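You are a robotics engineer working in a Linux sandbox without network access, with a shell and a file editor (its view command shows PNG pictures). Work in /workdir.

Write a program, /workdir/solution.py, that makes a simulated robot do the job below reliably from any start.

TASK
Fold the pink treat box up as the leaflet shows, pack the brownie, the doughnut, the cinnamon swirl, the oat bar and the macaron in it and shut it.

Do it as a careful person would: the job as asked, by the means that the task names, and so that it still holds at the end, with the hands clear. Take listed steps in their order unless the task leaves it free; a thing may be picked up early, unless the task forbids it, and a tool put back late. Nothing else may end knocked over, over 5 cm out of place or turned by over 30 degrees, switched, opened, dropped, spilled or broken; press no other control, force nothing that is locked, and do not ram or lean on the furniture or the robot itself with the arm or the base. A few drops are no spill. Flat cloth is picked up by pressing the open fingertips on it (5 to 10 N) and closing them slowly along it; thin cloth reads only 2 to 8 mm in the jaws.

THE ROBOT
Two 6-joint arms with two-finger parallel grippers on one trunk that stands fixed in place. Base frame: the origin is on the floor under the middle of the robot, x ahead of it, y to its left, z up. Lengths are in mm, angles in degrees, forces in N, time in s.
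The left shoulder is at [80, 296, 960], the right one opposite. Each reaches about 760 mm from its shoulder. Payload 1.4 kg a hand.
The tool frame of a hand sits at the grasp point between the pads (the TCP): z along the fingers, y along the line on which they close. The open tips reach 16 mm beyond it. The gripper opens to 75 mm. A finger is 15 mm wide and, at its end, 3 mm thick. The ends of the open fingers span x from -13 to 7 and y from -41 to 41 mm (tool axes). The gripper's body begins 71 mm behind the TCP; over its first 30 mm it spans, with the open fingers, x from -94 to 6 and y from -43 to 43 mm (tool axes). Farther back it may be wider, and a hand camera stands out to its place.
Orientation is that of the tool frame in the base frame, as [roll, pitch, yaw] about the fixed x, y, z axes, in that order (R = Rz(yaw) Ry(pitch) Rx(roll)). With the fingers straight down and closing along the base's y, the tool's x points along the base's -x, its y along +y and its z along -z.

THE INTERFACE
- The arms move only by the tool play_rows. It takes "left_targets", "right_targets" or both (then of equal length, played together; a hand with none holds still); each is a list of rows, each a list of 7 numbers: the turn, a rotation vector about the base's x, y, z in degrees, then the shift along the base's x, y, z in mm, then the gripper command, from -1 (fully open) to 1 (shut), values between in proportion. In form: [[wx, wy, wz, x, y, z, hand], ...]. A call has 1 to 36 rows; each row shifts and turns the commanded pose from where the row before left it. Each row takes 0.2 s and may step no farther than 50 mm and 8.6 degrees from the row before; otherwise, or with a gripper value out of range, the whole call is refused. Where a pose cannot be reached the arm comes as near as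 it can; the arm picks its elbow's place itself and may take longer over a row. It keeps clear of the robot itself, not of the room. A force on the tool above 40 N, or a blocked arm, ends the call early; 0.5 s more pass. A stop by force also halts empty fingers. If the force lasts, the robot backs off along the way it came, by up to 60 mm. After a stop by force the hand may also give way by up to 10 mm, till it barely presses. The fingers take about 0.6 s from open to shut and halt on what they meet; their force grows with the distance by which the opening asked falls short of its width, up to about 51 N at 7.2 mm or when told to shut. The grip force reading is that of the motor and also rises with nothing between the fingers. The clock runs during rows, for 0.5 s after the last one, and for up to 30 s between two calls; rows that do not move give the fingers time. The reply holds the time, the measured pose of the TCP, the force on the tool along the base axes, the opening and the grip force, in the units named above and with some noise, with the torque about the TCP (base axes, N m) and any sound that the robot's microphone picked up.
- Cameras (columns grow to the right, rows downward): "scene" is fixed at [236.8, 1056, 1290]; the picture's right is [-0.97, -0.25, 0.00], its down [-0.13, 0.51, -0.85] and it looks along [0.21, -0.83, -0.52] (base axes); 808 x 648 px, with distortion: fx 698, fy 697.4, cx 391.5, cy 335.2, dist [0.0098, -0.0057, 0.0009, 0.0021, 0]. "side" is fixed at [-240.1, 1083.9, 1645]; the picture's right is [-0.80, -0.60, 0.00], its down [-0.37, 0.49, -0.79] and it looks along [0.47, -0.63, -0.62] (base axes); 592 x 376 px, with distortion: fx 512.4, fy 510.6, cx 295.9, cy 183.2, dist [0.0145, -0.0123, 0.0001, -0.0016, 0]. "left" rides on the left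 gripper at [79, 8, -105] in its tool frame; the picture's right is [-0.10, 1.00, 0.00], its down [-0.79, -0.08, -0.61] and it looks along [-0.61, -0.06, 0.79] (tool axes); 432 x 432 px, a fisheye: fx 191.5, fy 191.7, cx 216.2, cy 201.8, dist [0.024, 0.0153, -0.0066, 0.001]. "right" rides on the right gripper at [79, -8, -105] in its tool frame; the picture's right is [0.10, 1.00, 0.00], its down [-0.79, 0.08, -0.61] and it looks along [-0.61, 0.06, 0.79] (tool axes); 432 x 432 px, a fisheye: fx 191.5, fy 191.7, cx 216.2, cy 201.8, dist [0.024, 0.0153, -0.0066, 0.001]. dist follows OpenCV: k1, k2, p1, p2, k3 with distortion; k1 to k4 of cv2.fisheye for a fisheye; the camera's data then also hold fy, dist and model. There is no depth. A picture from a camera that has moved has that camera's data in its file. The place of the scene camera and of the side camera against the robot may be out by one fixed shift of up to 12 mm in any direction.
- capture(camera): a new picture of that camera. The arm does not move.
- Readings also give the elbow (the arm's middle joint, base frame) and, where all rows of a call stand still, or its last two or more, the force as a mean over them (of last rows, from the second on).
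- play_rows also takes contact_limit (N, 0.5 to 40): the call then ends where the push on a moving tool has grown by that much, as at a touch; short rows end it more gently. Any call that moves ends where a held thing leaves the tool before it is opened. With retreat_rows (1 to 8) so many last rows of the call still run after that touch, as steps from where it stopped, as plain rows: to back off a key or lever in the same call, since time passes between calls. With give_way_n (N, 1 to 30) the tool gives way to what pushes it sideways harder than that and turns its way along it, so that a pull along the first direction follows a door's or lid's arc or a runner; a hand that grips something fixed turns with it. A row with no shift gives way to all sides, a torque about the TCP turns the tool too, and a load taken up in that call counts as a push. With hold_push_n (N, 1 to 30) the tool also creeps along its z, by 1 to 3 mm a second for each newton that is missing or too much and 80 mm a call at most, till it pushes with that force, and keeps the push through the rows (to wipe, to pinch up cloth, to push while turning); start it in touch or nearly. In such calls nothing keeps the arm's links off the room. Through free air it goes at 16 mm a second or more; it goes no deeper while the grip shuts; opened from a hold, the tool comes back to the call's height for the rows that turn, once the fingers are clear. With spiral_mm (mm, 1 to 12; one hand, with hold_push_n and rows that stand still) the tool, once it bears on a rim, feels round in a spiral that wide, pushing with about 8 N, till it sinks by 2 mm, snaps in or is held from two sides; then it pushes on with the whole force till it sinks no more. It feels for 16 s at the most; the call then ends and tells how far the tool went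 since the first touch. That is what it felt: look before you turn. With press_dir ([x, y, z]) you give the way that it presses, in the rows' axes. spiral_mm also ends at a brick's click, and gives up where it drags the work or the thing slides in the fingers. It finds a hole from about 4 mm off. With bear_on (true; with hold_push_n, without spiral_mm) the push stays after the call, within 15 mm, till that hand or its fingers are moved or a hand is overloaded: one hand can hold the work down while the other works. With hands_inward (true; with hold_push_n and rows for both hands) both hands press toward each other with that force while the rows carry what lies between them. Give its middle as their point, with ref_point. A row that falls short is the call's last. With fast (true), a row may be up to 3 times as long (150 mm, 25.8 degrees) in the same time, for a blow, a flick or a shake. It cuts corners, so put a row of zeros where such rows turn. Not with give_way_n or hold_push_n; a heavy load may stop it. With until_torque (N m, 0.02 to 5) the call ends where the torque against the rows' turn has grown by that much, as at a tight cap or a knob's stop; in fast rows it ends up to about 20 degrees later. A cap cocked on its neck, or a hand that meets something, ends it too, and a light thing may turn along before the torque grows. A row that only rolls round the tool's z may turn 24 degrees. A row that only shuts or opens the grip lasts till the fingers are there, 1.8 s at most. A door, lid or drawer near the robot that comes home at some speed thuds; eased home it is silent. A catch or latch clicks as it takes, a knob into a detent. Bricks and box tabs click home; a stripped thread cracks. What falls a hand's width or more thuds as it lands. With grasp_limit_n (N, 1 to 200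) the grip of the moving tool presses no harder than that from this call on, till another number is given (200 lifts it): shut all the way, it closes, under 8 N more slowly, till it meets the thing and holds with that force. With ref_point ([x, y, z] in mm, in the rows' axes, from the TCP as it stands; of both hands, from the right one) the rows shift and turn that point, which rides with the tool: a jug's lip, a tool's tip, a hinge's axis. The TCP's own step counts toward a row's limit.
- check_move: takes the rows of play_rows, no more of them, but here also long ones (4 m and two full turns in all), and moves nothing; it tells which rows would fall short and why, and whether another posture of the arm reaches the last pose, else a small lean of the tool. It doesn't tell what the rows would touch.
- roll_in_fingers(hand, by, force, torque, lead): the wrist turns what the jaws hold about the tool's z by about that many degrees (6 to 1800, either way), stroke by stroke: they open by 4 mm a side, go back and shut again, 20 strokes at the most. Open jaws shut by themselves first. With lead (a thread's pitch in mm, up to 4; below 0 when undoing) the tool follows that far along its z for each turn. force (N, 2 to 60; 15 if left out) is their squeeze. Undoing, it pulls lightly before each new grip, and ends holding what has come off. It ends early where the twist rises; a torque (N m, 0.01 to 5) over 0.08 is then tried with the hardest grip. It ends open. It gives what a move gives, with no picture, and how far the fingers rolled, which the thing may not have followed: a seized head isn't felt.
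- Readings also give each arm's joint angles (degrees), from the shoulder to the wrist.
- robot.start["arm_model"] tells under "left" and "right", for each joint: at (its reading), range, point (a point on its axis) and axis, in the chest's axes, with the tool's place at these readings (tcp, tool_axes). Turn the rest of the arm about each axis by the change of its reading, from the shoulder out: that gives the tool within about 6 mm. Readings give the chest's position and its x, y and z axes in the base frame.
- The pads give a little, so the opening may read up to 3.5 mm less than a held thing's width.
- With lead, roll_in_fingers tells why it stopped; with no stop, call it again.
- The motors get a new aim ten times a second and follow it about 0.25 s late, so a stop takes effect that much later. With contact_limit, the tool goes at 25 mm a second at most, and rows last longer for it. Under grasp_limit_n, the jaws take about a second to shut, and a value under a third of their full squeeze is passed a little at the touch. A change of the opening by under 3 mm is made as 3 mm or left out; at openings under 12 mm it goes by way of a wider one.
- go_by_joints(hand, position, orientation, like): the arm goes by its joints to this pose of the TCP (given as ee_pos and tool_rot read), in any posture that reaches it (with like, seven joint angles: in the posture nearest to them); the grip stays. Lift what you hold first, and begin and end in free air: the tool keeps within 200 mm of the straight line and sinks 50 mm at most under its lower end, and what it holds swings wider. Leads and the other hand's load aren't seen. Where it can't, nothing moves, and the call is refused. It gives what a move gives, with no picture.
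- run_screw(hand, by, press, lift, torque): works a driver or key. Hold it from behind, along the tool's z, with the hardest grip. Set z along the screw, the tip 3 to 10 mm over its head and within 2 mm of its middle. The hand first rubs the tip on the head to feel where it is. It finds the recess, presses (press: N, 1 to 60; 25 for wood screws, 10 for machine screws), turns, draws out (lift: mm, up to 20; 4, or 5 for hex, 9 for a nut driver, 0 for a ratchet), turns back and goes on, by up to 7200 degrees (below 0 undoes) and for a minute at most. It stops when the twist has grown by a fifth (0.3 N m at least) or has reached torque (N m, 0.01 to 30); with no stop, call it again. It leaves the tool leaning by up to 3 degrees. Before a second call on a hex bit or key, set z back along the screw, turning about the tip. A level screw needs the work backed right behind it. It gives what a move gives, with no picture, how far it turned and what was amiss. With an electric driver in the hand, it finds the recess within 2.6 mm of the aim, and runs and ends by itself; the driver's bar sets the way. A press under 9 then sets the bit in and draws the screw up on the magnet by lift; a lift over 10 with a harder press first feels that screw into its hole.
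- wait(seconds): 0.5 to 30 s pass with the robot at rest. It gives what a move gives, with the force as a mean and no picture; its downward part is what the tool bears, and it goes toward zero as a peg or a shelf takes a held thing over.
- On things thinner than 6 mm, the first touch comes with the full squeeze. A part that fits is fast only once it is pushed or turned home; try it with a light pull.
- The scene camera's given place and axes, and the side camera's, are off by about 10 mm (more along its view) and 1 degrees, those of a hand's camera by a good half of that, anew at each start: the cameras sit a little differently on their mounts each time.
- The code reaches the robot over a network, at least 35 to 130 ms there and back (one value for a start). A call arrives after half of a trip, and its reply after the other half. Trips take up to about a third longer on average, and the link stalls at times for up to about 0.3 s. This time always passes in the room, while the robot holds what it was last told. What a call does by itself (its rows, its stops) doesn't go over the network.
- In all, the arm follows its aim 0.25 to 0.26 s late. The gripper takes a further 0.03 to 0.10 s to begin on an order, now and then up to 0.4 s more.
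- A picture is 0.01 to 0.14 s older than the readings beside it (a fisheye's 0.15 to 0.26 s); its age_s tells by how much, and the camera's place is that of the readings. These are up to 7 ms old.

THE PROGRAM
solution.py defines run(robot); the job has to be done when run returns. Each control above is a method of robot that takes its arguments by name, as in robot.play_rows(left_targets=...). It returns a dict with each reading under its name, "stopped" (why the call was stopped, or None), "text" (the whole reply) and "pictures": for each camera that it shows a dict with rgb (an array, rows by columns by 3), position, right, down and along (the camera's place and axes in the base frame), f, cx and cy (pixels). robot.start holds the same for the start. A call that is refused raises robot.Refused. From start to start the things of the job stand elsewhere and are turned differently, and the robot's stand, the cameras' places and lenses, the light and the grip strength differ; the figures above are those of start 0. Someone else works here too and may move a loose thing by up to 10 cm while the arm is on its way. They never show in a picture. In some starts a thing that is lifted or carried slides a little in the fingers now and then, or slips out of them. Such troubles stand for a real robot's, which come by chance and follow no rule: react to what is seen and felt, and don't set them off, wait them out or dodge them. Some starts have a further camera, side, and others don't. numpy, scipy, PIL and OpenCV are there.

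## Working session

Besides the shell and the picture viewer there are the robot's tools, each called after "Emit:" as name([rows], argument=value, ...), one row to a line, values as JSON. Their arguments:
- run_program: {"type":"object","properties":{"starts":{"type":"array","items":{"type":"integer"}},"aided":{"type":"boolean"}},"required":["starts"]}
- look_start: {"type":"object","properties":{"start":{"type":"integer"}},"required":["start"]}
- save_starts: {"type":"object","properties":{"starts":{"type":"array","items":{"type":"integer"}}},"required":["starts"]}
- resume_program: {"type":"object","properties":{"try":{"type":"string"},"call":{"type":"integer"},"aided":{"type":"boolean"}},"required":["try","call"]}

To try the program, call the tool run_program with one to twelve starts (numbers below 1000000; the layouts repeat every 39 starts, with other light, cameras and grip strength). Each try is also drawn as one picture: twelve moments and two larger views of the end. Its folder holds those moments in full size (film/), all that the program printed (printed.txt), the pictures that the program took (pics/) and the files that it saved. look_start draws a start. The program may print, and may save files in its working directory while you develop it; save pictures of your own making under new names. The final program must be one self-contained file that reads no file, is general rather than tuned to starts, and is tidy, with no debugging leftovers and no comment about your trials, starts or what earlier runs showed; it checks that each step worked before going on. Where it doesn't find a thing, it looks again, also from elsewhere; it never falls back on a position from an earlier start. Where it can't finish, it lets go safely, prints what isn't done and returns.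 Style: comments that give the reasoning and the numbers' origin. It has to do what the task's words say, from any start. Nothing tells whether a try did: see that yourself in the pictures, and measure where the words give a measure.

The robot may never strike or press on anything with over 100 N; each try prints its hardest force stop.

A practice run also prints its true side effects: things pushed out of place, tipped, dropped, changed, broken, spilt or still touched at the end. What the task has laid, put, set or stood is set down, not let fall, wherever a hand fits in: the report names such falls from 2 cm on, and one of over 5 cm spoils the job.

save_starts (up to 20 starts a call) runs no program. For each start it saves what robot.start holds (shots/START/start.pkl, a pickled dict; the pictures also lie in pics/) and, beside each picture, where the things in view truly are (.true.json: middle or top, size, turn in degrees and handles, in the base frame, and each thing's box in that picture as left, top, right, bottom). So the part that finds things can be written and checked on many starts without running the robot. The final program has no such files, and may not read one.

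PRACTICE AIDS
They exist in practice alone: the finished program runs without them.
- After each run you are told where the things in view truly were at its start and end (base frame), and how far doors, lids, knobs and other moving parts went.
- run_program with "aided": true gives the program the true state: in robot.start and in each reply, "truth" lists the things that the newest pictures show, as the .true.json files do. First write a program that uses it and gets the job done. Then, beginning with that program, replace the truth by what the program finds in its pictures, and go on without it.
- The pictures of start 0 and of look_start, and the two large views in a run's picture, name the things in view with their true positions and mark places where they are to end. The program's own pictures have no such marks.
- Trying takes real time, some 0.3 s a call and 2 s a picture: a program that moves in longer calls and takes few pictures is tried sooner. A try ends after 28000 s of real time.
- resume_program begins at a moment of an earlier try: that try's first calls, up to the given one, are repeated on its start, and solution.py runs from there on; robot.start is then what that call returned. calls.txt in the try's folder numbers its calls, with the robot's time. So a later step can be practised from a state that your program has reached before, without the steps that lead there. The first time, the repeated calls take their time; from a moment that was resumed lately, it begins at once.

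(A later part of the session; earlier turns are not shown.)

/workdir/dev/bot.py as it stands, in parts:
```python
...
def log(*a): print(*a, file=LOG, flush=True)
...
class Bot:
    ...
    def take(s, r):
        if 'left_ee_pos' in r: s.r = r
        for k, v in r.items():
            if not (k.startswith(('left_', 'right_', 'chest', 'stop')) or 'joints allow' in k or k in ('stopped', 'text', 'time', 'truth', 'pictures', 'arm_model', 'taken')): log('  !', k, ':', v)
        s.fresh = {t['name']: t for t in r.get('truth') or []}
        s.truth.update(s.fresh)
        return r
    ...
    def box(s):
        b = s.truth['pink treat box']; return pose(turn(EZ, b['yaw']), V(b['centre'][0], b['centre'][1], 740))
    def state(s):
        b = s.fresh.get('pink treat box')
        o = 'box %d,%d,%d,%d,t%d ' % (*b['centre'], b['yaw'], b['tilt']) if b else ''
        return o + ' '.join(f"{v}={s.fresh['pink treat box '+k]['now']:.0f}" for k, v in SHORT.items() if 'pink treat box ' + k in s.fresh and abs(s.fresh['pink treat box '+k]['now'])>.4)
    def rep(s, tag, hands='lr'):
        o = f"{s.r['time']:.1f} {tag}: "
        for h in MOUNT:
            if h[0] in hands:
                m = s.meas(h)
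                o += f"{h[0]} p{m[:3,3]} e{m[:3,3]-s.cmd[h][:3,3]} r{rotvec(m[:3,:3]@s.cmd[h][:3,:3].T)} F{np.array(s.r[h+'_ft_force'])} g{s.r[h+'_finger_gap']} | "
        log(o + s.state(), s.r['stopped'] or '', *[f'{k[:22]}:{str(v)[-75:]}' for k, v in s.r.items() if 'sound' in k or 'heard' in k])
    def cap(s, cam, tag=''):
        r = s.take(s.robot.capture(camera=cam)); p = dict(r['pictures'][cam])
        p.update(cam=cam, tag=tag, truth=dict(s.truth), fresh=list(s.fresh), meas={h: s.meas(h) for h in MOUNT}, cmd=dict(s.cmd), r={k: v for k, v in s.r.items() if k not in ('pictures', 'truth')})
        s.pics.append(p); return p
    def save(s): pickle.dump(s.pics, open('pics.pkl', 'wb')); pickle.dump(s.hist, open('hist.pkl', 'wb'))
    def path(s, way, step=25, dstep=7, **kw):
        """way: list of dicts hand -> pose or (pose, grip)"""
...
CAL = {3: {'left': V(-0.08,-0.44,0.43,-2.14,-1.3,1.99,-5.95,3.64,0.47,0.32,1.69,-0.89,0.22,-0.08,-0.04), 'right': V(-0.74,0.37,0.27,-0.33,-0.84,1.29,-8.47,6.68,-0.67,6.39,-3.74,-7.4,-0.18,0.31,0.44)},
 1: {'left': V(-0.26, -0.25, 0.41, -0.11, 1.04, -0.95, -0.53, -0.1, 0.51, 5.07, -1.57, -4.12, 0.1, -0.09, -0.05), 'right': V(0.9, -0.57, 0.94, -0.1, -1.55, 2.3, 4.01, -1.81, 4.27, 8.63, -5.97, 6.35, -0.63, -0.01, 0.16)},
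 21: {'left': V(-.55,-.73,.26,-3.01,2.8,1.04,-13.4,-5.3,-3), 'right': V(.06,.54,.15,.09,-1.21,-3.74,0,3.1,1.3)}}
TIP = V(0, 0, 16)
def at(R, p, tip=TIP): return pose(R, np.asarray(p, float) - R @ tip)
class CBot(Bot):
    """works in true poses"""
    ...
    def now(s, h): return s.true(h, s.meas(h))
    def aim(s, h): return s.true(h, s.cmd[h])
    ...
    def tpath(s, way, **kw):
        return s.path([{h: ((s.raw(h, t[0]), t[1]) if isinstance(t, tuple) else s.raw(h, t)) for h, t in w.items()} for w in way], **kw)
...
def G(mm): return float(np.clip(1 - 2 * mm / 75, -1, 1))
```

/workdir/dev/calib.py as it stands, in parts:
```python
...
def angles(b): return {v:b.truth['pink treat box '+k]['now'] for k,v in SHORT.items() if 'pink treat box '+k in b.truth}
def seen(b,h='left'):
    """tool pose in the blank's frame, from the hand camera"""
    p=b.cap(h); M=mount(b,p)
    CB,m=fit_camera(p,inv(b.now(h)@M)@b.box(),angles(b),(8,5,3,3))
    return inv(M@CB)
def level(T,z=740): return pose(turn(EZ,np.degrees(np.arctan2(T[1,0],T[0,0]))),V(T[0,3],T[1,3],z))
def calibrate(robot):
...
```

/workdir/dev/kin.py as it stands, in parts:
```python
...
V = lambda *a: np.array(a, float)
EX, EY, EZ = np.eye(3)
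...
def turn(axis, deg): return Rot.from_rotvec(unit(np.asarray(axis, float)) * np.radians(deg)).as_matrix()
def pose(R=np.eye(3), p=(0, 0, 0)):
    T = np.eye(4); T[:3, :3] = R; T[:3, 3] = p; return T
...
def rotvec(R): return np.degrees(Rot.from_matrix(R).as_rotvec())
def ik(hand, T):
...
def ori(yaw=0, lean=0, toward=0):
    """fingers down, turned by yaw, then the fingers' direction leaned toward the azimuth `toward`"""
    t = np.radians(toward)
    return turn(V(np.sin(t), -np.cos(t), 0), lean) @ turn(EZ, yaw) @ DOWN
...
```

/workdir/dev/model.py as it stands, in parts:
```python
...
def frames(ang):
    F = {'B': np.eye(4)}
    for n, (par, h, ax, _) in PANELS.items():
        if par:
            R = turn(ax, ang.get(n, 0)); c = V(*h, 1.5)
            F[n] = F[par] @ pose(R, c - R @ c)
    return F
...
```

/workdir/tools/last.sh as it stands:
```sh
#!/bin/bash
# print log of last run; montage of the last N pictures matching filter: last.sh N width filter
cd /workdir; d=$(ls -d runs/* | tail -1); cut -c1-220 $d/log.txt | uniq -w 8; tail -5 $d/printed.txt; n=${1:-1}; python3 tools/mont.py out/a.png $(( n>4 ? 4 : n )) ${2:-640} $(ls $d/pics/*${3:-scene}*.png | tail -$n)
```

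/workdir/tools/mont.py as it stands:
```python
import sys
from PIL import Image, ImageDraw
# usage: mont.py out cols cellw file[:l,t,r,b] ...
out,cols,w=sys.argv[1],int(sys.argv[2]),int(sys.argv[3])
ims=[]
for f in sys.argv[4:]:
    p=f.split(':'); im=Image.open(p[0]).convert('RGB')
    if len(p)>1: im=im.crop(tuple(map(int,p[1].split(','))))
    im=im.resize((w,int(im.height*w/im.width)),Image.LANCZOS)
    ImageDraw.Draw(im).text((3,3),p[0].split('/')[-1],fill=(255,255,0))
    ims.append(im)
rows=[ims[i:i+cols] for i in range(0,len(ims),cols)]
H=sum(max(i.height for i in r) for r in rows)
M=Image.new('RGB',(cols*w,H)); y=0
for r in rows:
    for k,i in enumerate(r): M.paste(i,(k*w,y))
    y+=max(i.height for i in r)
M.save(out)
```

```bash
cd /workdir; cat > dev/fold2.py <<'E'
from calib import *
L='left'; R='right'
sd=lambda d:np.sin(np.radians(d)); cd=lambda d:np.cos(np.radians(d))
gap=lambda b,h=L: b.r[h+'_finger_gap']
KQ=np.radians(V(250,400,300,30,18,12))
def load(T,pt,F,h=L):
    q=ik(h,T)[0]; return fk(h,q+jac(h,q,pt)[:3].T@F*.0573/KQ)[0]
def relocate(b,h=L): b.B=level(b.now(h)@inv(seen(b,h)))
def way(b,pts,h=L,**kw): return b.tpath([{h:(T,G(g))} for T,g in pts],**kw)
class Hinge:
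    def __init__(s,b,az,p,sg,hand=L): s.b=b; s.h=pose(turn(EZ,az),V(*p,0)); s.s=sg; s.hand=hand; s.tz=b.TZ[hand]
    def pin(s,g): return V(0,s.s*(g/2+1),s.tz)
    def out(s,g): return V(0,-s.s*g/2,s.tz)
    def T(s,phi,u,z,pt,cant=0): return s.b.B@s.h@at(turn(EY,-phi)@turn(EX,cant)@ori(90*s.s),(u,0,z),pt)
    def P(s,phi,u,z,pt,fz,fu=0): return load(s.T(phi,u,z-.2*fz,pt),pt,(s.b.B@s.h)[:3,:3]@V(fu,0,-fz),s.hand)
    def where(s,pt): return app(inv(s.b.B@s.h)@s.b.now(s.hand),pt)
    def say(s,tag):
        b=s.b; h=s.hand; g=gap(b,h); M=(b.B@s.h)[:3,:3].T
        log(f"{b.r['time']:.0f} {tag}: pin{s.where(s.pin(g))} out{s.where(s.out(g))[::2]} F{(M@b.r[h+'_ft_force'])[::2]} g{g}/{b.r[h+'_gripper_force']}",b.state())
def hinge(b,az,p,keys,hand=L):
    Hs=[Hinge(b,az,p,s,hand) for s in (1,-1)]
    m=[min(ik(hand,H.T(k[0],k[1],k[2],TIP,*k[3:]))[1] for k in keys) for H in Hs]
    if max(m)<5: log('margins',np.array(m))
    return Hs[int(np.argmax(m))]
def hover(h,T,z):
    """tips straight above, at height z, leaning no more than the reach needs"""
    p=app(T,TIP); p[2]=max(p[2],740+z); v=T[:3,2]; az=np.degrees(np.arctan2(*(p-MOUNT[h])[1::-1]))
    U=turn(np.cross(v,-EZ)+1e-9,np.degrees(np.arccos(np.clip(-v[2],-1,1))))@T[:3,:3]
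    c=[at(turn(V(sd(az),-cd(az),0),l)@turn(EZ,y)@U,p) for l in range(0,61,5) for y in (0,-8,8,-16,16,-30,30)]
    return next((T for T in c if ik(h,T)[1]>9),max(c,key=lambda T:ik(h,T)[1]))
def travel(b,T,g,h=L,z=80):
    A=b.aim(h); up=hover(h,A,z); pts=[]
    Q=[ik(h,X)[0] for X in (A,up,hover(h,T,z),T)]
    for i,(q0,q1) in enumerate(zip(Q,Q[1:])):
        n=int(np.abs(q1-q0).max()/7.5)+1; p0,p1=(app(fk(h,q)[0],TIP) for q in (q0,q1))
        for k in np.arange(1,n+1)/n:
            X=fk(h,q0+(q1-q0)*k)[0]; d=p0+(p1-p0)*k-app(X,TIP)
            X=pose(p=d if i!=1 else (0,0,max(0,d[2])))@X
            pts.append((fk(h,np.clip(ik(h,X)[0],np.minimum(LO+4,Q[3]),np.maximum(HI-4,Q[3])))[0],g if i else gap(b,h)))
    way(b,pts,h,step=45,dstep=8.4,grasp_limit_n=200)
def letgo(b,H,phi):
    g=gap(b); c,_,z=H.where(H.pin(g)); z=max(3,z); g1=min(g+8,75); g2=min(g+20,75)
    way(b,[(H.P(phi,c,z,H.pin(g),5),g1),(H.P(phi,c,z,H.pin(g1),2),g2),(H.T(phi,c-3,z+5,H.pin(g2)),g2),(H.T(phi,c-5,z+12,H.pin(g2)),g2)],step=12); H.say('let go')
def stroke(b,H,W,top,n,f=20):
    g=W+10; o=H.out(g)
    travel(b,H.T(-6,W+5,25,o),g,z=H.clear); relocate(b); H.clear=30
    way(b,[(H.T(-6,W+5,4,o),g),(H.T(-6,W+5,-.7,o),g),(H.T(-6,W-6,-.7,o),g)],step=6)
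    u=H.where(o)[0]; b.B=b.B@H.h@pose(p=(min(0,u-W+.5),0,0))@inv(H.h)
    way(b,[(H.P(-3.5,W-1,0,o,f*k,-3),g) for k in (.3,.7,1)],step=6)
    c=H.where(H.pin(g))[0]
    way(b,[(H.P(-2.5,c+3,3,H.pin(g-3),f,-3),g-25)]*3,dstep=2,grasp_limit_n=n); H.say('bite')
    p=H.pin(gap(b)); c=H.where(p)[0]
    way(b,[(H.P(x,c,3,p,f*(1-max(0,x-30)/50),-3),g-25) for x in np.arange(0,top+1,3.5)],dstep=5); H.say('top')
    letgo(b,H,top)
def lift(b,H,W,n):
    H.clear=80; stroke(b,H,W,32,15)
    for i in range(2):
        stroke(b,H,W,46,20)
        if angles(b)[n]>17: break
def pinch(b,H,W,th,phi=0):
    z=5; g=W*cd(th)+14; d=W*sd(th)+1.5-z
    way(b,[(H.T(phi,W*cd(th)+7,z+14,H.out(g)),g)],step=30); relocate(b)
    way(b,[(H.T(phi,W*cd(th)+7,z,H.out(g)),g)]+[(H.T(phi,W*cd(th)+7,z,H.out(g)),0)]*3,grasp_limit_n=25); H.say('nip')
    for t in (th+10,th+25,65,90):
        k=(d*cd(t-phi)+3)/sd(t-phi)
        way(b,[(H.T(phi,W*cd(t)+1.5,W*sd(t)+1.5-d-3,H.out(k)),0)],step=8)
    H.say('up'); return d+3
def overfold(b,H,W,d,top,hold,phi=0):
    pt=V(0,0,H.tz+W-d); c=H.where(pt)[0]
    way(b,[(H.T(x,c,1.5,pt),0) for x in np.linspace(phi,top-90,9)]); H.say('over')
    if hold: b.take(b.robot.wait(seconds=hold))
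    way(b,[(H.T(x,c,2,pt),0) for x in np.linspace(top-90,0,8)]+[(H.T(0,c,2,pt),45)]*2,dstep=8.4); H.say('free')
FLAPS={'IW':(-90,(0,-139),51.5),'RS':(0,(96.5,0),53.5),'LS':(180,(-96.5,0),53.5),'RW':(0,(92,215),45),'FL':(90,(0,280),44),'LW':(180,(-92,215),45)}
def flap(b,n):
    az,p,W=FLAPS[n]; log('==',n)
    return hinge(b,az,p,[(-6,25,25),(46,15,22),(47,-25,25),(0,0,45)]),W
def side(b,n):
    H,W=flap(b,n); lift(b,H,W,n)
    d=pinch(b,H,W,angles(b)[n]); overfold(b,H,W,d,137,6)
def ear(b,n,top=155,f=10):
    sx=1 if n[0]=='R' else -1; sy=1 if n[1]=='B' else -1; A=angles(b); S=n[0]+'S'
    def T(e,s,up=0,side=84):
        F=frames({S:84,n:e})[n]; M=np.c_[V(0,s,0),np.cross(V(-sx,0,0),V(0,s,0)),V(-sx,0,0)]
        return b.B@pose(p=(sx*40*(cd(side)-cd(84)),0,0))@F@at(M,(sx*(148.5-24+up),sy*(75.7+(51 if s*sy>0 else 40)),1.5),V(-3,0,b.TZ[L]))
    m=[min(ik(L,T(e,s))[1] for e in np.linspace(0,top,12)) for s in (1,-1)]; s=(1,-1)[int(np.argmax(m))]; log('==',n,np.array(m))
    travel(b,T(A.get(n,0),s,40,A[S]),40); relocate(b); A=angles(b); e0=A.get(n,0)
    way(b,[(T(e0,s,0,A[S]),40)]+[(T(e0,s),0)]*5,grasp_limit_n=30)
    way(b,[(load(T(x,s),V(0,0,0),V(0,0,-np.interp(x,[20,90],[7,f]))),0) for x in np.linspace(e0,top,20)],dstep=8.4)
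    way(b,[(T(x,s),0) for x in np.linspace(top,80,10)]+[(T(80,s),30)]*2+[(T(80,s,35),30)],dstep=8.4); log(b.state())
def drag(b,n,x,y,yaw):
    sx=1 if n=='RS' else -1; A=angles(b); B1=pose(turn(EZ,yaw),V(x,y,740))
    def Tl(s,up=0): return frames(A)[n]@at(np.c_[V(0,s,0),np.cross(V(-sx,0,0),V(0,s,0)),V(-sx,0,0)],(sx*(150-25+up),0,1.5),V(-3,0,b.TZ[L]))
    m=[min(ik(L,B@Tl(s))[1] for B in (b.B,B1)) for s in (1,-1)]; s=(1,-1)[int(np.argmax(m))]; log('drag',np.array(m))
    travel(b,b.B@Tl(s,40),40); relocate(b)
    way(b,[(b.B@Tl(s),40)]+[(b.B@Tl(s),0)]*2,grasp_limit_n=25)
    D=inv(b.B)@B1; a=rotvec(D[:3,:3])[2]
    way(b,[(b.B@pose(turn(EZ,a*k),D[:3,3]*k)@Tl(s),0) for k in np.linspace(0,1,10)]+[(B1@Tl(s),40)]*2+[(B1@Tl(s,40),40)],grasp_limit_n=25); log(b.state()); relocate(b)
def touch(b,h=L,p=(0,0)):
    az=np.degrees(np.arctan2(*(app(b.B,V(*p,0))-MOUNT[h])[1::-1])); M=inv(b.B)[:3,:3]@ori(az,0 if h==L else 12,az)
    travel(b,b.B@at(M,(*p,25)),0,h); relocate(b,h); way(b,[(b.B@at(M,(*p,z)),0) for z in (8,4,1,-1)],h)
    S=seen(b,h); log('tip',h,app(S,V(7,0,16))[2]-3+16,app(S,V(-13,0,16))[2]-3+16,b.r[h+'_ft_force'],app(inv(b.B)@b.now(h),TIP)[2]-3+16)
def start(robot,k):
    b=CBot(robot,CAL[k]); b.TZ={L:{3:16,1:17.4}[k],R:16}; b.cap('scene'); b.B=b.box(); return b
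E
cat > solution.py <<'E'
import sys; sys.path.insert(0,'/workdir/dev')
from fold2 import *
def run(robot):
    b=calibrate(robot); b.B=b.box(); b.TZ={L:16,R:16}
    touch(b,R,(-60,-160)); travel(b,at(ori(0),(300,-350,900)),0,R,120); touch(b)
    H,W=flap(b,'IW'); lift(b,H,W,'IW')
    side(b,'RS'); side(b,'LS')
    for n in ('LFE','RFE','RBE','LBE'): ear(b,n)
    b.cap('scene'); b.save()
E
```

```text
(no output)
```

Emit:
run_program(starts=[1], aided=true)

```text
start 1: the program ran to its end; ended at 275 s after 137 calls; force stops 0; side effects: none; picture: runs/034_start1/film.png
truly, at the start (base frame, mm): pink treat box middle [395.0, 230.0, 741.0], turned -2.0 degrees; brownie middle [275.0, -77.0, 766.0], turned -86.0 degrees; pink treat box inside top [395.0, 232.0, 743.0], turned -2.0 degrees; doughnut middle [359.0, -76.0, 763.0], turned -90.0 degrees; cinnamon swirl middle [445.0, -76.0, 763.0], turned -50.0 degrees; oat bar middle [299.0, -180.0, 763.0], turned -3.0 degrees; macaron middle [419.0, -179.0, 764.0], turned -90.0 degrees; pink treat box front wall middle [391.0, 124.0, 741.0], turned to -0.0 degrees (shut 90.0, open 0.0); pink treat box wall top middle [390.0, 95.0, 741.0], turned to -0.0 degrees (shut 90.0, open 0.0); pink treat box left front ear middle [268.0, 130.0, 741.0], turned to -0.0 degrees (shut 90.0, open 0.0); pink treat box left side middle [272.0, 235.0, 741.0], turned to 0.0 degrees (shut 90.0, open 0.0); pink treat box inner wall middle [389.0, 65.0, 741.0], turned to -0.0 degrees (shut 90.0, open 0.0); pink treat box right front ear middle [514.0, 120.0, 741.0], turned to -0.0 degrees (shut 90.0, open 0.0); pink treat box right side middle [518.0, 225.0, 741.0], turned to 0.0 degrees (shut 90.0, open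 0.0); pink treat box back wall middle [400.0, 336.0, 741.0], turned to -0.0 degrees (shut 90.0, open 0.0); pink treat box left back ear middle [277.0, 340.0, 741.0], turned to 0.0 degrees (shut 90.0, open 0.0)
truly, at the end (base frame, mm): pink treat box middle [381.0, 231.0, 742.0], turned 2.0 degrees; brownie middle [275.0, -77.0, 766.0], turned -86.0 degrees; pink treat box inside top [381.0, 233.0, 743.0], turned 2.0 degrees; doughnut middle [359.0, -76.0, 763.0], turned -90.0 degrees; cinnamon swirl middle [445.0, -76.0, 763.0], turned -50.0 degrees; oat bar middle [299.0, -180.0, 763.0], turned -3.0 degrees; macaron middle [419.0, -179.0, 764.0], turned -90.0 degrees; pink treat box left back ear middle [306.0, 310.0, 773.0], turned to 79.1 degrees (shut 90.0, open 0.0); pink treat box left side middle [280.0, 228.0, 768.0], turned to 79.8 degrees (shut 90.0, open 0.0); pink treat box back wall middle [378.0, 337.0, 742.0], turned to -0.0 degrees (shut 90.0, open 0.0); pink treat box right back ear middle [451.0, 315.0, 773.0], turned to 79.4 degrees (shut 90.0, open 0.0); pink treat box left lid wing middle [263.0, 437.0, 742.0], turned to 0.1 degrees (shut 90.0, open 0.0); pink treat box lid middle [375.0, 437.0, 741.0], turned to 0.0 degrees (shut 90.0, open 0.0); pink treat box left front ear middle [311.0, 147.0, 773.0], turned to 77.2 degrees (shut 90.0, open 0.0); pink treat box right side middle [482.0, 234.0, 768.0], turned to 80.2 degrees (shut 90.0, open 0.0); pink treat box front wall middle [384.0, 126.0, 742.0], turned to 0.5 degrees (shut 90.0, open 0.0)
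truly, parts that move: pink treat box front wall turns from 90 (shut) to 0 (open) degrees: -0 at the start, -0.1 to 0.8 on the way, 0.5 at the end; pink treat box wall top turns from 90 (shut) to 0 (open) degrees: -0 at the start, -0 to 11.7 on the way, 0.1 at the end; pink treat box left front ear turns from 90 (shut) to 0 (open) degrees: -0 at the start, -1.6 to 150.8 on the way, 77.2 at the end; pink treat box left side turns from 90 (shut) to 0 (open) degrees: 0 at the start, 0 to 135.6 on the way, 79.8 at the end; pink treat box inner wall turns from 90 (shut) to 0 (open) degrees: -0 at the start, -0 to 49.2 on the way, 20.6 at the end; pink treat box right front ear turns from 90 (shut) to 0 (open) degrees: -0 at the start, -2.8 to 153 on the way, 78.7 at the end; pink treat box right side turns from 90 (shut) to 0 (open) degrees: 0 at the start, 0 to 136.5 on the way, 80.2 at the end; pink treat box back wall turns from 90 (shut) to 0 (open) degrees: -0 at the start, -0.1 to -0 on the way, -0 at the end
```

```bash
cd /workdir; tools/last.sh; tail -1 $(ls -d runs/* | tail -1)/calls.txt
```

```text
  ! right hand out of reach, approached as far as the arm can : row 9 (row 9: joint 4 at its end (1 is at the shoulder); short by 7.0 mm and 7.0 degrees)
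STOP 
left [-0.29, -0.16, 0.25, 0.0, 1.06, -0.98, -0.48, -0.03, 0.41, 5.33, -1.4, -4.26, 0.05, -0.11, -0.08] [1.1 1.4 0.9 2.1 1.1 1. ]
right [0.9, -0.6, 0.63, -0.38, -1.52, 2.24, 3.49, -4.17, -3.51, 6.82, -5.03, -0.53, 0.03, 0.0, 0.17] [1.4 1.  1.2 1.8 0.9 4.3]
tip right 15.643658939182473 19.7019186626532 [-1.1, -1.5, 5.4] 15.387454091312694
tip left 15.698995587518613 15.701661232943254 [-0.3, 0.5, 5.4] 15.5291461066603
== IW
84 bite: pin[-7.4 -0.7  0.5] out[48.9 -1.9] F[ 3.9 23.3] g55.4/15.1 box 395,229,742,-2,t0 
87 top: pin[-6.6  0.4  1.6] out[38.8 29.7] F[ 0.6 21.9] g52.4/14.1 box 395,229,742,-2,t0 WT=12 IW=25
89 let go: pin[-10.   -1.8  13.8] out[52.  53.2] F[ 0.2 -1.6] g72.5/0.1 box 395,231,742,-2,t0 IW=6
96 bite: pin[-7.  -1.9  1. ] out[49.5 -1.5] F[ 2.8 22.2] g55.5/17.4 box 395,229,742,-2,t0 IW=6
100 top: pin[-1.7  0.6  7. ] out[28.6 38.9] F[ 1.6 13.5] g43.0/16.3 box 395,231,742,-2,t0 WT=8 IW=49
102 let go: pin[-6.6 -1.  18.8] out[37.8 65. ] F[-0.1 -1. ] g63.1/0.1 box 395,231,742,-2,t0 IW=21
== RS
113 bite: pin[-9.7 -1.1 -0.8] out[49.4 -3.4] F[ 2.9 20.9] g58.2/16.2 box 395,231,741,-2,t0 IW=21 RS=1
116 top: pin[-6.2 -0.6 -0. ] out[27.5 20.5] F[-3.5 21.1] g38.5/0.1 box 395,231,741,-2,t0 IW=21 RS=9
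118 let go: pin[-10.   -0.6  14.6] out[40.  46.3] F[ 1.8 -0.6] g58.2/0.0 box 394,232,742,-2,t0 IW=21 RS=9
126 bite: pin[-9.5 -0.9 -0.7] out[50.  -3.2] F[ 3.9 19.9] g58.6/16.5 box 394,232,741,-2,t0 IW=21 RS=10
130 top: pin[-2.8 -0.2  7.3] out[26.8 38.6] F[2.1 9.1] g42.1/11.0 box 389,232,741,-2,t0 IW=21 RS=58
132 let go: pin[-6.5 -0.9 19.6] out[37.4 65.1] F[ 1.4 -1.8] g62.2/0.1 box 390,232,742,-2,t0 IW=21 RS=25
140 nip: pin[10.5 -1.4 12.7] out[39.3 13. ] F[ 2.1 12.5] g27.8/22.1 box 385,232,741,-3,t0 IW=21 RS=35
146 up: pin[-3.9 -0.5 35.4] out[ 0.2 35.4] F[-0.1  6.1] g3.1/14.9 box 385,232,741,-3,t0 IW=21 RS=87
148 over: pin[-23.5  -1.4  24.1] out[-21.1  26.7] F[2.1 2.1] g2.5/23.0 box 392,230,742,-2,t0 IW=21 RFE=-1 RBE=-1 RS=136
158 free: pin[-24.5  -0.7  34.5] out[21.4 34.7] F[-2.1  0.8] g44.9/0.1 box 393,228,742,-2,t0 IW=21 RFE=-1 RBE=-1 RS=80
== LS
margins [0.9 2.7]
166 bite: pin[ 3.7 -0.9 -1.2] out[60.1 -2.9] F[ 2.  29.1] g55.4/13.9 box 390,228,741,-2,t0 IW=21 RS=80
168 top: pin[ 6.  -0.7  2.3] out[39.7 22.2] F[-1.3 15.2] g38.2/0.0 box 391,229,742,-1,t0 IW=21 LS=4 RS=80
170 let go: pin[ 1.1  0.7 13.6] out[51.5 44.8] F[-0.7 -2. ] g58.3/0.1 box 391,229,742,-1,t0 IW=21 LS=5 RS=80
177 bite: pin[ 3.8 -0.1 -0.8] out[59.2 -2.6] F[ 5.4 29.1] g54.4/16.6 box 388,229,741,-1,t0 IW=21 LS=6 RS=80
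181 top: pin[ 6.  -0.7  4.7] out[39.5 38.9] F[-0.1 13.2] g46.9/15.9 box 388,229,741,-1,t0 IW=21 LS=48 RS=80
183 let go: pin[ 1.2  0.7 15.5] out[48.1 64.2] F[-1.  -2.3] g66.6/0.1 box 388,229,742,-1,t0 IW=21 LS=20 RS=80
191 nip: pin[8.9 0.5 6.8] out[46.   7.1] F[ 3.6 15.3] g36.1/21.1 box 391,229,741,-1,t0 IW=21 LS=22 RS=79
197 up: pin[-0.1  1.1 39. ] out[ 6.4 39.1] F[0.4 6.6] g5.5/21.7 box 396,226,741,-2,t0 IW=21 LS=75 RS=79
199 over: pin[-22.1   2.   28.4] out[-19.7  30.9] F[1. 4.] g2.4/20.8 box 383,226,741,-1,t0 IW=21 LFE=-0 LBE=-0 RBE=-1 LS=135 RS=79
209 free: pin[-17.7  -0.1  37.2] out[28.4 37.5] F[ 0.  -0.2] g45.1/0.1 box 380,227,742,-1,t0 IW=21 LFE=-1 LBE=-1 LS=79 RS=79
== LFE [ 35.3 -62. ]
box 374,231,742,3,t0 IW=21 LFE=77 RFE=-1 LBE=-1 LS=80 RS=79
== RFE [-56.8   8.4]
box 380,232,742,3,t0 FW=1 IW=21 LFE=77 RFE=79 RBE=-1 LS=79 RS=80
== RBE [ 28.5 -57.6]
box 383,232,742,3,t0 FW=1 RFE=79 LBE=-1 RBE=80 LS=79 RS=80
== LBE [-56.2  25.4]
box 381,231,742,2,t0 FW=0 LFE=77 LBE=79 RBE=79 LS=80 RS=80
137 274.8 s capture
```

```bash
cd /workdir
python3 - <<'E'
s=open('dev/bot.py').read()
s=s.replace("TIP = V(0, 0, 16)","CAL[1]={'left':V(-0.29, -0.16, 0.25, 0.0, 1.06, -0.98, -0.48, -0.03, 0.41, 5.33, -1.4, -4.26, 0.05, -0.11, -0.08),'right':V(0.9, -0.6, 0.63, -0.38, -1.52, 2.24, 3.49, -4.17, -3.51, 6.82, -5.03, -0.53, 0.03, 0.0, 0.17)}\nTIP = V(0, 0, 16)")
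open('dev/bot.py','w').write(s)
s=open('dev/fold2.py').read()
s=s.replace("b.TZ={L:{3:16,1:17.4}[k],R:16}","b.TZ={L:16,R:16}")
s+='''
def pin_base(b,p=(0,8),f=18):
    M=ori(0,25,-90)
    travel(b,b.B@at(M,(*p,40)),0); relocate(b)
    way(b,[(b.B@at(M,(*p,8)),0)]+[(load(b.B@at(M,(*p,3-.2*f*k)),TIP,V(0,0,-f*k)),0) for k in (0,.25,.5,.75,1)],step=12); b.rep('pin','l')
def front(b):
    pin_base(b)
    H=hinge(b,-90,(0,-79),[(-35,120,5),(-35,-20,75),(0,0,15,-20)],R); p=H.pin(0)
    travel(b,H.T(-35,125,40,p),0,R); relocate(b,R)
    way(b,[(H.T(-35,122,5,p),0),(H.T(-35,76,6,p),0)],R,step=10); H.say('under')
    for c in np.linspace(8,108,18).reshape(6,3):
        way(b,[(H.T(-35,74*cd(a),1.5+74*sd(a),p),0) for a in c],R); H.say(f'arc {c[-1]:.0f}')
    b.cap('scene')
    for a,phi,g in [(150,-30,10),(170,-25,30),(190,-15,45),(210,-5,45)]:
        way(b,[(H.T(phi,-3+32*cd(a),55+32*sd(a),H.pin(g),cant(b,H,phi)),g)],R,step=6,dstep=4); H.say(f'roll {a}')
    b.cap('scene')
    for z,g in [(30,38),(22,28),(15,18),(15,8)]:
        way(b,[(H.T(0,-3,z,TIP,cant(b,H,0)),g)]*2,R,step=6,dstep=4); H.say(f'shut {g}')
    b.cap('scene')
    way(b,[(H.T(0,-3,15,TIP,cant(b,H,0)),50)]*3+[(H.T(-10,-3,75,TIP,cant(b,H,0)),50)],R); H.say('off'); b.cap('scene')
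def cant(b,H,phi):
    return next(c for c in (0,5,-5,10,-10,15,-15,20,-20,25,-25,30,-30,35,-35) if ik(H.hand,H.T(phi,-10,60,TIP,c))[1]>5)
'''
s=s.replace("(0,0,15,-20)","(0,0,15,20)")
open('dev/fold2.py','w').write(s)
E
cat > solution.py <<'E'
import sys; sys.path.insert(0,'/workdir/dev')
from fold2 import *
def run(robot):
    b=start(robot,1); front(b); b.save()
E
cd /tmp; python3 - <<'E'
import sys; sys.path.insert(0,'/workdir/dev')
from fold2 import *
class X: TZ={L:16,R:16}
b=X()
for y in (150,230,310):
  b.B=pose(turn(EZ,2),(381,y,740))
  for s in (1,-1):
    H=Hinge(b,-90,(0,-79),s,R)
    print(y,s,np.array([ik(R,H.T(k[0],k[1],k[2],TIP,*k[3:]))[1] for k in [(-35,120,5),(-35,-20,75),(-35,-20,75,20),(0,0,15,0),(0,0,15,20),(0,0,15,35),(0,-10,60,35)]]),ik(R,H.T(0,0,15,TIP,20))[0])
E
```

```text
150 1 [55.3 44.3 67.1  5.1 36.  57.3 49.8] [ 50.7  53.3  75.   38.2 -14.9  47. ]
150 -1 [-32.6 -13.1  -2.9 -11.1  -6.6  -5.6  -4.9] [  59.1   47.5   94.    27.3  -16.7 -124.6]
230 1 [ 58.   20.1  51.4 -24.6   3.1  22.   14.6] [ 56.1  75.3  31.5  61.2 -16.1  52.4]
230 -1 [-20.4  -6.3   1.9  -5.9  -1.7  -0.9  -0.4] [  63.8   62.4   64.4   43.5  -17.5 -119.7]
310 1 [ 39.7  -7.8  20.1 -56.5 -31.5 -14.7 -21.8] [ 60.3  84.6  13.8  70.8 -16.9  56.7]
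310 -1 [-11.6  -1.3   5.4 -32.5 -12.4  -1.4  -6.8] [  67.3   87.4   13.8   70.2  -18.1 -116. ]
```

Emit:
resume_program(try="034_start1", call=137, aided=true)

```text
start 1: the program ran to its end; ended at 308 s after 26 calls; force stops 0; side effects: treat box is still touched; treat box inner is still touched; picture: runs/035_start1/film.png
truly, at the start (base frame, mm): pink treat box middle [395.0, 230.0, 741.0], turned -2.0 degrees; brownie middle [275.0, -77.0, 766.0], turned -86.0 degrees; pink treat box inside top [395.0, 232.0, 743.0], turned -2.0 degrees; doughnut middle [359.0, -76.0, 763.0], turned -90.0 degrees; cinnamon swirl middle [445.0, -76.0, 763.0], turned -50.0 degrees; oat bar middle [299.0, -180.0, 763.0], turned -3.0 degrees; macaron middle [419.0, -179.0, 764.0], turned -90.0 degrees; pink treat box front wall middle [391.0, 124.0, 741.0], turned to -0.0 degrees (shut 90.0, open 0.0); pink treat box wall top middle [390.0, 95.0, 741.0], turned to -0.0 degrees (shut 90.0, open 0.0); pink treat box left front ear middle [268.0, 130.0, 741.0], turned to -0.0 degrees (shut 90.0, open 0.0); pink treat box left side middle [272.0, 235.0, 741.0], turned to 0.0 degrees (shut 90.0, open 0.0); pink treat box inner wall middle [389.0, 65.0, 741.0], turned to -0.0 degrees (shut 90.0, open 0.0); pink treat box right front ear middle [514.0, 120.0, 741.0], turned to -0.0 degrees (shut 90.0, open 0.0); pink treat box right side middle [518.0, 225.0, 741.0], turned to 0.0 degrees (shut 90.0, open 0.0); pink treat box back wall middle [400.0, 336.0, 741.0], turned to -0.0 degrees (shut 90.0, open 0.0); pink treat box left back ear middle [277.0, 340.0, 741.0], turned to 0.0 degrees (shut 90.0, open 0.0)
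truly, at the end (base frame, mm): pink treat box middle [381.0, 232.0, 741.0], turned 2.0 degrees; brownie middle [275.0, -77.0, 766.0], turned -86.0 degrees; pink treat box inside top [381.0, 234.0, 743.0], turned 2.0 degrees; doughnut middle [359.0, -76.0, 763.0], turned -90.0 degrees; cinnamon swirl middle [445.0, -76.0, 763.0], turned -50.0 degrees; oat bar middle [299.0, -180.0, 763.0], turned -3.0 degrees; macaron middle [419.0, -179.0, 764.0], turned -90.0 degrees; pink treat box inner wall middle [384.0, 135.0, 818.0], turned to 33.2 degrees (shut 90.0, open 0.0); pink treat box wall top middle [384.0, 126.0, 791.0], turned to 18.4 degrees (shut 90.0, open 0.0); pink treat box front wall middle [384.0, 140.0, 765.0], turned to 60.1 degrees (shut 90.0, open 0.0); pink treat box left front ear middle [309.0, 149.0, 774.0], turned to 80.0 degrees (shut 90.0, open 0.0); pink treat box back wall middle [378.0, 338.0, 742.0], turned to 0.0 degrees (shut 90.0, open 0.0); pink treat box right front ear middle [459.0, 154.0, 774.0], turned to 80.1 degrees (shut 90.0, open 0.0); pink treat box right back ear middle [454.0, 316.0, 774.0], turned to 79.4 degrees (shut 90.0, open 0.0); pink treat box left back ear middle [304.0, 311.0, 774.0], turned to 79.0 degrees (shut 90.0, open 0.0); pink treat box right side middle [484.0, 235.0, 767.0], turned to 76.0 degrees (shut 90.0, open 0.0)
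truly, parts that move: pink treat box front wall turns from 90 (shut) to 0 (open) degrees: -0 at the start, -0.1 to 97.6 on the way, 60.1 at the end; pink treat box wall top turns from 90 (shut) to 0 (open) degrees: -0 at the start, -0.2 to 36.7 on the way, 18.4 at the end; pink treat box left front ear turns from 90 (shut) to 0 (open) degrees: -0 at the start, -1.6 to 150.8 on the way, 80 at the end; pink treat box left side turns from 90 (shut) to 0 (open) degrees: 0 at the start, 0 to 135.6 on the way, 76.5 at the end; pink treat box inner wall turns from 90 (shut) to 0 (open) degrees: -0 at the start, -0 to 61 on the way, 33.2 at the end; pink treat box right front ear turns from 90 (shut) to 0 (open) degrees: -0 at the start, -2.8 to 153 on the way, 80.1 at the end; pink treat box right side turns from 90 (shut) to 0 (open) degrees: 0 at the start, 0 to 136.5 on the way, 76 at the end; pink treat box back wall turns from 90 (shut) to 0 (open) degrees: -0 at the start, -0.1 to -0 on the way, 0 at the end
```

```bash
cd /workdir; tools/last.sh 4 450; tail -1 $(ls -d runs/* | tail -1)/calls.txt
```

```text
279.7 pin: l p[380.6 247.6 756. ] e[ -1.6 -12.   13.5] r[-4.3  1.5  1.5] F[-0.3  1.4 18.9] g0.0 | box 381,231,741,2,t0 FW=0 LFE=77 RFE=79 LBE=79 RBE=79 LS=80 RS=80 
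margins [  2.1 -19.6]
288 under: pin[100.3  -1.5  -0.3] out[101.2  -0.8] F[16.9 10.6] g0.0/44.1 box 381,232,741,2,t0 IW=16 RFE=79 LBE=79 RBE=79 LS=80 RS=80
289 arc 20: pin[96.7 -0.6 11.9] out[97.5 11.4] F[12.5  3.3] g0.0/44.4 box 381,232,741,2,t0 WT=1 IW=27 RFE=79 LBE=79 RBE=79 LS=80 RS=80
290 arc 37: pin[70.4 -0.5 39.9] out[71.2 39.3] F[6.5 1.6] g0.0/44.4 box 381,232,741,2,t0 FW=7 WT=13 IW=48 RFE=79 LBE=79 RBE=79 LS=80 RS=80
291 arc 55: pin[53.2 -0.5 57.7] out[54.  57.2] F[6.5 2. ] g0.0/44.5 box 381,232,741,2,t0 FW=26 WT=14 IW=48 RFE=79 LBE=79 RBE=79 LS=80 RS=80
292 arc 73: pin[29.4  0.3 70.9] out[30.3 70.3] F[3.6 1.3] g0.0/44.5 box 381,232,741,2,t0 FW=53 WT=10 IW=40 LFE=79 RFE=80 LBE=79 RBE=79 RS=80
294 arc 90: pin[ 3.2  0.3 75.8] out[ 4.  75.3] F[4.6 1.9] g0.0/45.0 box 381,232,741,2,t0 FW=76 WT=8 IW=35 LFE=86 RFE=86 LBE=79 RBE=79 RS=77
295 arc 108: pin[-19.    0.2  74.6] out[-18.2  74. ] F[4.4 3. ] g0.0/44.6 box 381,232,741,2,t0 FW=93 WT=8 IW=34 LFE=101 RFE=102 LBE=79 RBE=79 RS=77
296 roll 150: pin[-25.1   0.3  73. ] out[-15.7  67.7] F[6.1 3.1] g9.8/0.0 box 381,232,741,2,t0 FW=95 WT=12 IW=40 LFE=109 RFE=111 LBE=79 RBE=79 RS=77
297 roll 170: pin[-34.6   0.4  68.1] out[-6.7 54.4] F[0.1 5.3] g30.1/1.4 box 381,232,741,2,t0 FW=95 WT=16 IW=54 LFE=113 RFE=118 LBE=79 RBE=79 RS=76
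299 roll 190: pin[-40.8   0.7  63.8] out[ 3.2 49.8] F[ 2.6 12.5] g45.1/0.0 box 381,232,741,2,t0 FW=96 WT=18 IW=59 LFE=116 RFE=125 LBE=79 RBE=79 RS=76
300 roll 210: pin[-38.4   2.7  61.1] out[ 7.1 55.5] F[ 6.6 22.6] g44.9/0.0 box 381,232,741,2,t0 FW=96 WT=20 IW=60 LFE=118 RFE=124 LBE=79 RBE=79 LS=76
302 shut 38: pin[-35.4   2.6  56.3] out[ 3.2 54.3] F[ 4.1 26.9] g37.6/0.0 box 381,232,741,2,t0 FW=96 WT=20 IW=61 LFE=119 RFE=122 LBE=79 RBE=79 LS=76
303 shut 28: pin[-32.6   3.1  51.4] out[-3.4 50. ] F[ 1.2 30.5] g28.3/5.5 box 381,232,741,2,t0 FW=96 WT=21 IW=61 LFE=119 RFE=122 LBE=79 RBE=79 LS=77
304 shut 18: pin[-26.4   4.8  49.3] out[-7.  48.5] F[ 3.  36.4] g18.4/0.0 box 381,232,741,2,t0 FW=97 WT=35 IW=44 LFE=129 RFE=130 LBE=79 RBE=79 LS=76
305 shut 8: pin[-21.2   6.   48.8] out[-9.9 48.4] F[ 6.6 36.2] g10.3/9.0 box 381,232,741,2,t0 FW=98 WT=37 IW=43 LFE=131 RFE=133 LBE=79 RBE=79 LS=76
308 off: pin[-27.8   1.6  78.6] out[22.9 70.1] F[-3.7 -0.7] g50.4/0.0 box 381,232,741,2,t0 FW=61 WT=18 IW=33 LFE=80 RFE=80 LBE=79 RBE=79 RS=76
163 307.6 s capture
```

View /workdir/out/a.png

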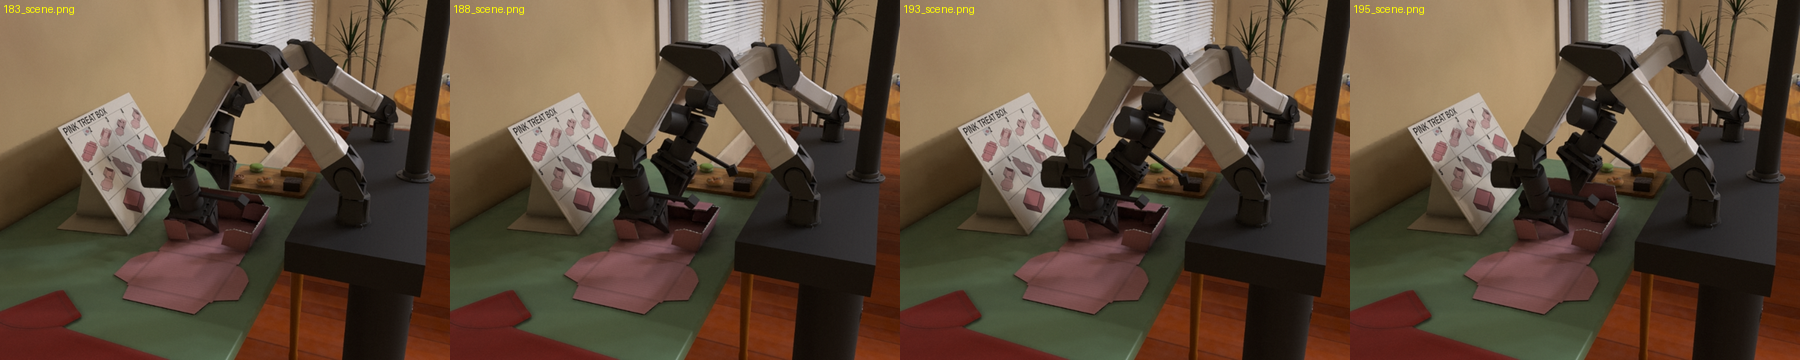

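```bash
cd /workdir
grep -n "capture" runs/034_start1/calls.txt | sed -n 15,30p; python3 - <<'E'
s=open('dev/fold2.py').read()
i=s.index('def overfold('); j=s.index('FLAPS=')
s=s[:i]+'''def overfold(b,H,W,d,top,hold,phi=0,f=8):
    pt=V(0,0,H.tz+W-d); c=H.where(pt)[0]; r=W-d
    way(b,[(H.T(x,c,1.5,pt),0) for x in np.linspace(phi,top-90,9)]); H.say('over')
    u,_,z=app(inv(b.B@H.h)@b.aim(L),H.out(3))
    way(b,[(H.T(top-90,u,z-1,H.out(14)),14)]*2+[(H.T(top-90+(100-top)*k,u-3*k,z+(12-z)*k,H.out(14+26*k)),min(40,20+26*k)) for k in np.linspace(0,1,6)[1:]],grasp_limit_n=200); H.say('down')
    way(b,[(H.P(0,u-4,7,H.out(45),f*k),45) for k in (.3,1)],dstep=4); H.say('flat')
    if hold: b.take(b.robot.wait(seconds=hold))
    way(b,[(H.T(0,u-4,9,H.out(45)),45)]+[(H.T(0,c+r*cd(a),4+r*sd(a),H.out(45)),45) for a in (160,145,130,110,90,70)]); H.say('free')
'''+s[j:]
s=s.replace("overfold(b,H,W,d,137,6)","overfold(b,H,W,d,135,2)")
s=s.replace("""[(H.T(-35,122,5,p),0),(H.T(-35,76,6,p),0)],R,step=10)""","""[(H.T(-35,u,z,p),0) for u,z in ((122,7),(101,7),(92,22),(68,32))],R,step=10)""").replace("np.linspace(8,108,18).reshape(6,3)","np.linspace(30,106,12).reshape(3,4)")
open('dev/fold2.py','w').write(s)
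E
cat > solution.py <<'E'
import sys; sys.path.insert(0,'/workdir/dev')
from fold2 import *
def run(robot):
    b=start(robot,1)
    H,W=flap(b,'IW'); lift(b,H,W,'IW')
    side(b,'RS'); side(b,'LS')
    for n in ('LFE','RFE','RBE','LBE'): ear(b,n)
    b.cap('scene'); front(b); b.save()
E
```

```text
46:46 64.3 s capture
48:48 65.9 s capture
51:51 74.5 s capture
53:53 76.1 s capture
55:55 78.7 s capture
62:62 90.8 s capture
69:69 108.0 s capture
76:76 121.1 s capture
83:83 134.1 s capture
93:93 161.0 s capture
100:100 172.3 s capture
107:107 185.1 s capture
118:118 218.3 s capture
123:123 232.6 s capture
128:128 248.1 s capture
133:133 264.4 s capture
```

Emit:
run_program(starts=[1], aided=true)

```text
start 1: the program crashed; ended at 202 s after 105 calls; force stops 4, the hardest at 58 N; side effects: none; picture: runs/036_start1/film.png
truly, at the start (base frame, mm): pink treat box middle [395.0, 230.0, 741.0], turned -2.0 degrees; brownie middle [275.0, -77.0, 766.0], turned -86.0 degrees; pink treat box inside top [395.0, 232.0, 743.0], turned -2.0 degrees; doughnut middle [359.0, -76.0, 763.0], turned -90.0 degrees; cinnamon swirl middle [445.0, -76.0, 763.0], turned -50.0 degrees; oat bar middle [299.0, -180.0, 763.0], turned -3.0 degrees; macaron middle [419.0, -179.0, 764.0], turned -90.0 degrees; pink treat box front wall middle [391.0, 124.0, 741.0], turned to -0.0 degrees (shut 90.0, open 0.0); pink treat box wall top middle [390.0, 95.0, 741.0], turned to -0.0 degrees (shut 90.0, open 0.0); pink treat box left front ear middle [268.0, 130.0, 741.0], turned to -0.0 degrees (shut 90.0, open 0.0); pink treat box left side middle [272.0, 235.0, 741.0], turned to 0.0 degrees (shut 90.0, open 0.0); pink treat box inner wall middle [389.0, 65.0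, 741.0], turned to -0.0 degrees (shut 90.0, open 0.0); pink treat box right front ear middle [514.0, 120.0, 741.0], turned to -0.0 degrees (shut 90.0, open 0.0); pink treat box right side middle [518.0, 225.0, 741.0], turned to 0.0 degrees (shut 90.0, open 0.0); pink treat box back wall middle [400.0, 336.0, 741.0], turned to -0.0 degrees (shut 90.0, open 0.0); pink treat box left back ear middle [277.0, 340.0, 741.0], turned to 0.0 degrees (shut 90.0, open 0.0)
truly, at the end (base frame, mm): pink treat box middle [513.0, 231.0, 742.0], turned -99.0 degrees; brownie middle [275.0, -77.0, 766.0], turned -86.0 degrees; pink treat box inside top [515.0, 231.0, 743.0], turned -99.0 degrees; doughnut middle [359.0, -76.0, 763.0], turned -90.0 degrees; cinnamon swirl middle [445.0, -76.0, 763.0], turned -50.0 degrees; oat bar middle [299.0, -180.0, 763.0], turned -3.0 degrees; macaron middle [419.0, -179.0, 764.0], turned -90.0 degrees; pink treat box front wall middle [409.0, 248.0, 742.0], turned to 0.1 degrees (shut 90.0, open 0.0); pink treat box right front ear middle [392.0, 144.0, 766.0], turned to 2.6 degrees (shut 90.0, open 0.0); pink treat box right side middle [496.0, 125.0, 766.0], turned to 66.5 degrees (shut 90.0, open 0.0); pink treat box wall top middle [379.0, 253.0, 742.0], turned to 0.8 degrees (shut 90.0, open 0.0); pink treat box left side middle [533.0, 353.0, 742.0], turned to -0.0 degrees (shut 90.0, open 0.0); pink treat box back wall middle [617.0, 214.0, 742.0], turned to -0.1 degrees (shut 90.0, open 0.0); pink treat box inner wall middle [352.0, 257.0, 751.0], turned to 20.2 degrees (shut 90.0, open 0.0); pink treat box left front ear middle [429.0, 369.0, 742.0], turned to 1.0 degrees (shut 90.0, open 0.0); pink treat box right back ear middle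 [599.0, 108.0, 766.0], turned to -0.1 degrees (shut 90.0, open 0.0)
truly, parts that move: pink treat box front wall turns from 90 (shut) to 0 (open) degrees: -0 at the start, -1.2 to 1.3 on the way, 0.1 at the end; pink treat box wall top turns from 90 (shut) to 0 (open) degrees: -0 at the start, -0.2 to 10.2 on the way, 0.8 at the end; pink treat box left front ear turns from 90 (shut) to 0 (open) degrees: -0 at the start, -0 to 1.3 on the way, 1 at the end; pink treat box left side turns from 90 (shut) to 0 (open) degrees: 0 at the start, -0.7 to 0 on the way, -0 at the end; pink treat box inner wall turns from 90 (shut) to 0 (open) degrees: -0 at the start, -0 to 50.1 on the way, 20.2 at the end; pink treat box right front ear turns from 90 (shut) to 0 (open) degrees: -0 at the start, -6.7 to 53.5 on the way, 2.6 at the end; pink treat box right side turns from 90 (shut) to 0 (open) degrees: 0 at the start, 0 to 134.3 on the way, 66.5 at the end; pink treat box back wall turns from 90 (shut) to 0 (open) degrees: -0 at the start, -1.6 to 0.3 on the way, -0.1 at the end
Traceback (most recent call last):
  File "solution.py", line 8, in run
    b.cap('scene'); front(b); b.save()
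                    ~~~~~^^^
  File "/workdir/dev/fold2.py", line 121, in front
    way(b,[(H.T(phi,-3+32*cd(a),55+32*sd(a),H.pin(g),cant(b,H,phi)),g)],R,step=6,dstep=4); H.say(f'roll {a}')
                                                     ~~~~^^^^^^^^^
  File "/workdir/dev/fold2.py", line 128, in cant
    return next(c for c in (0,5,-5,10,-10,15,-15,20,-20,25,-25,30,-30,35,-35) if ik(H.hand,H.T(phi,-10,60,TIP,c))[1]>5)
StopIteration
```

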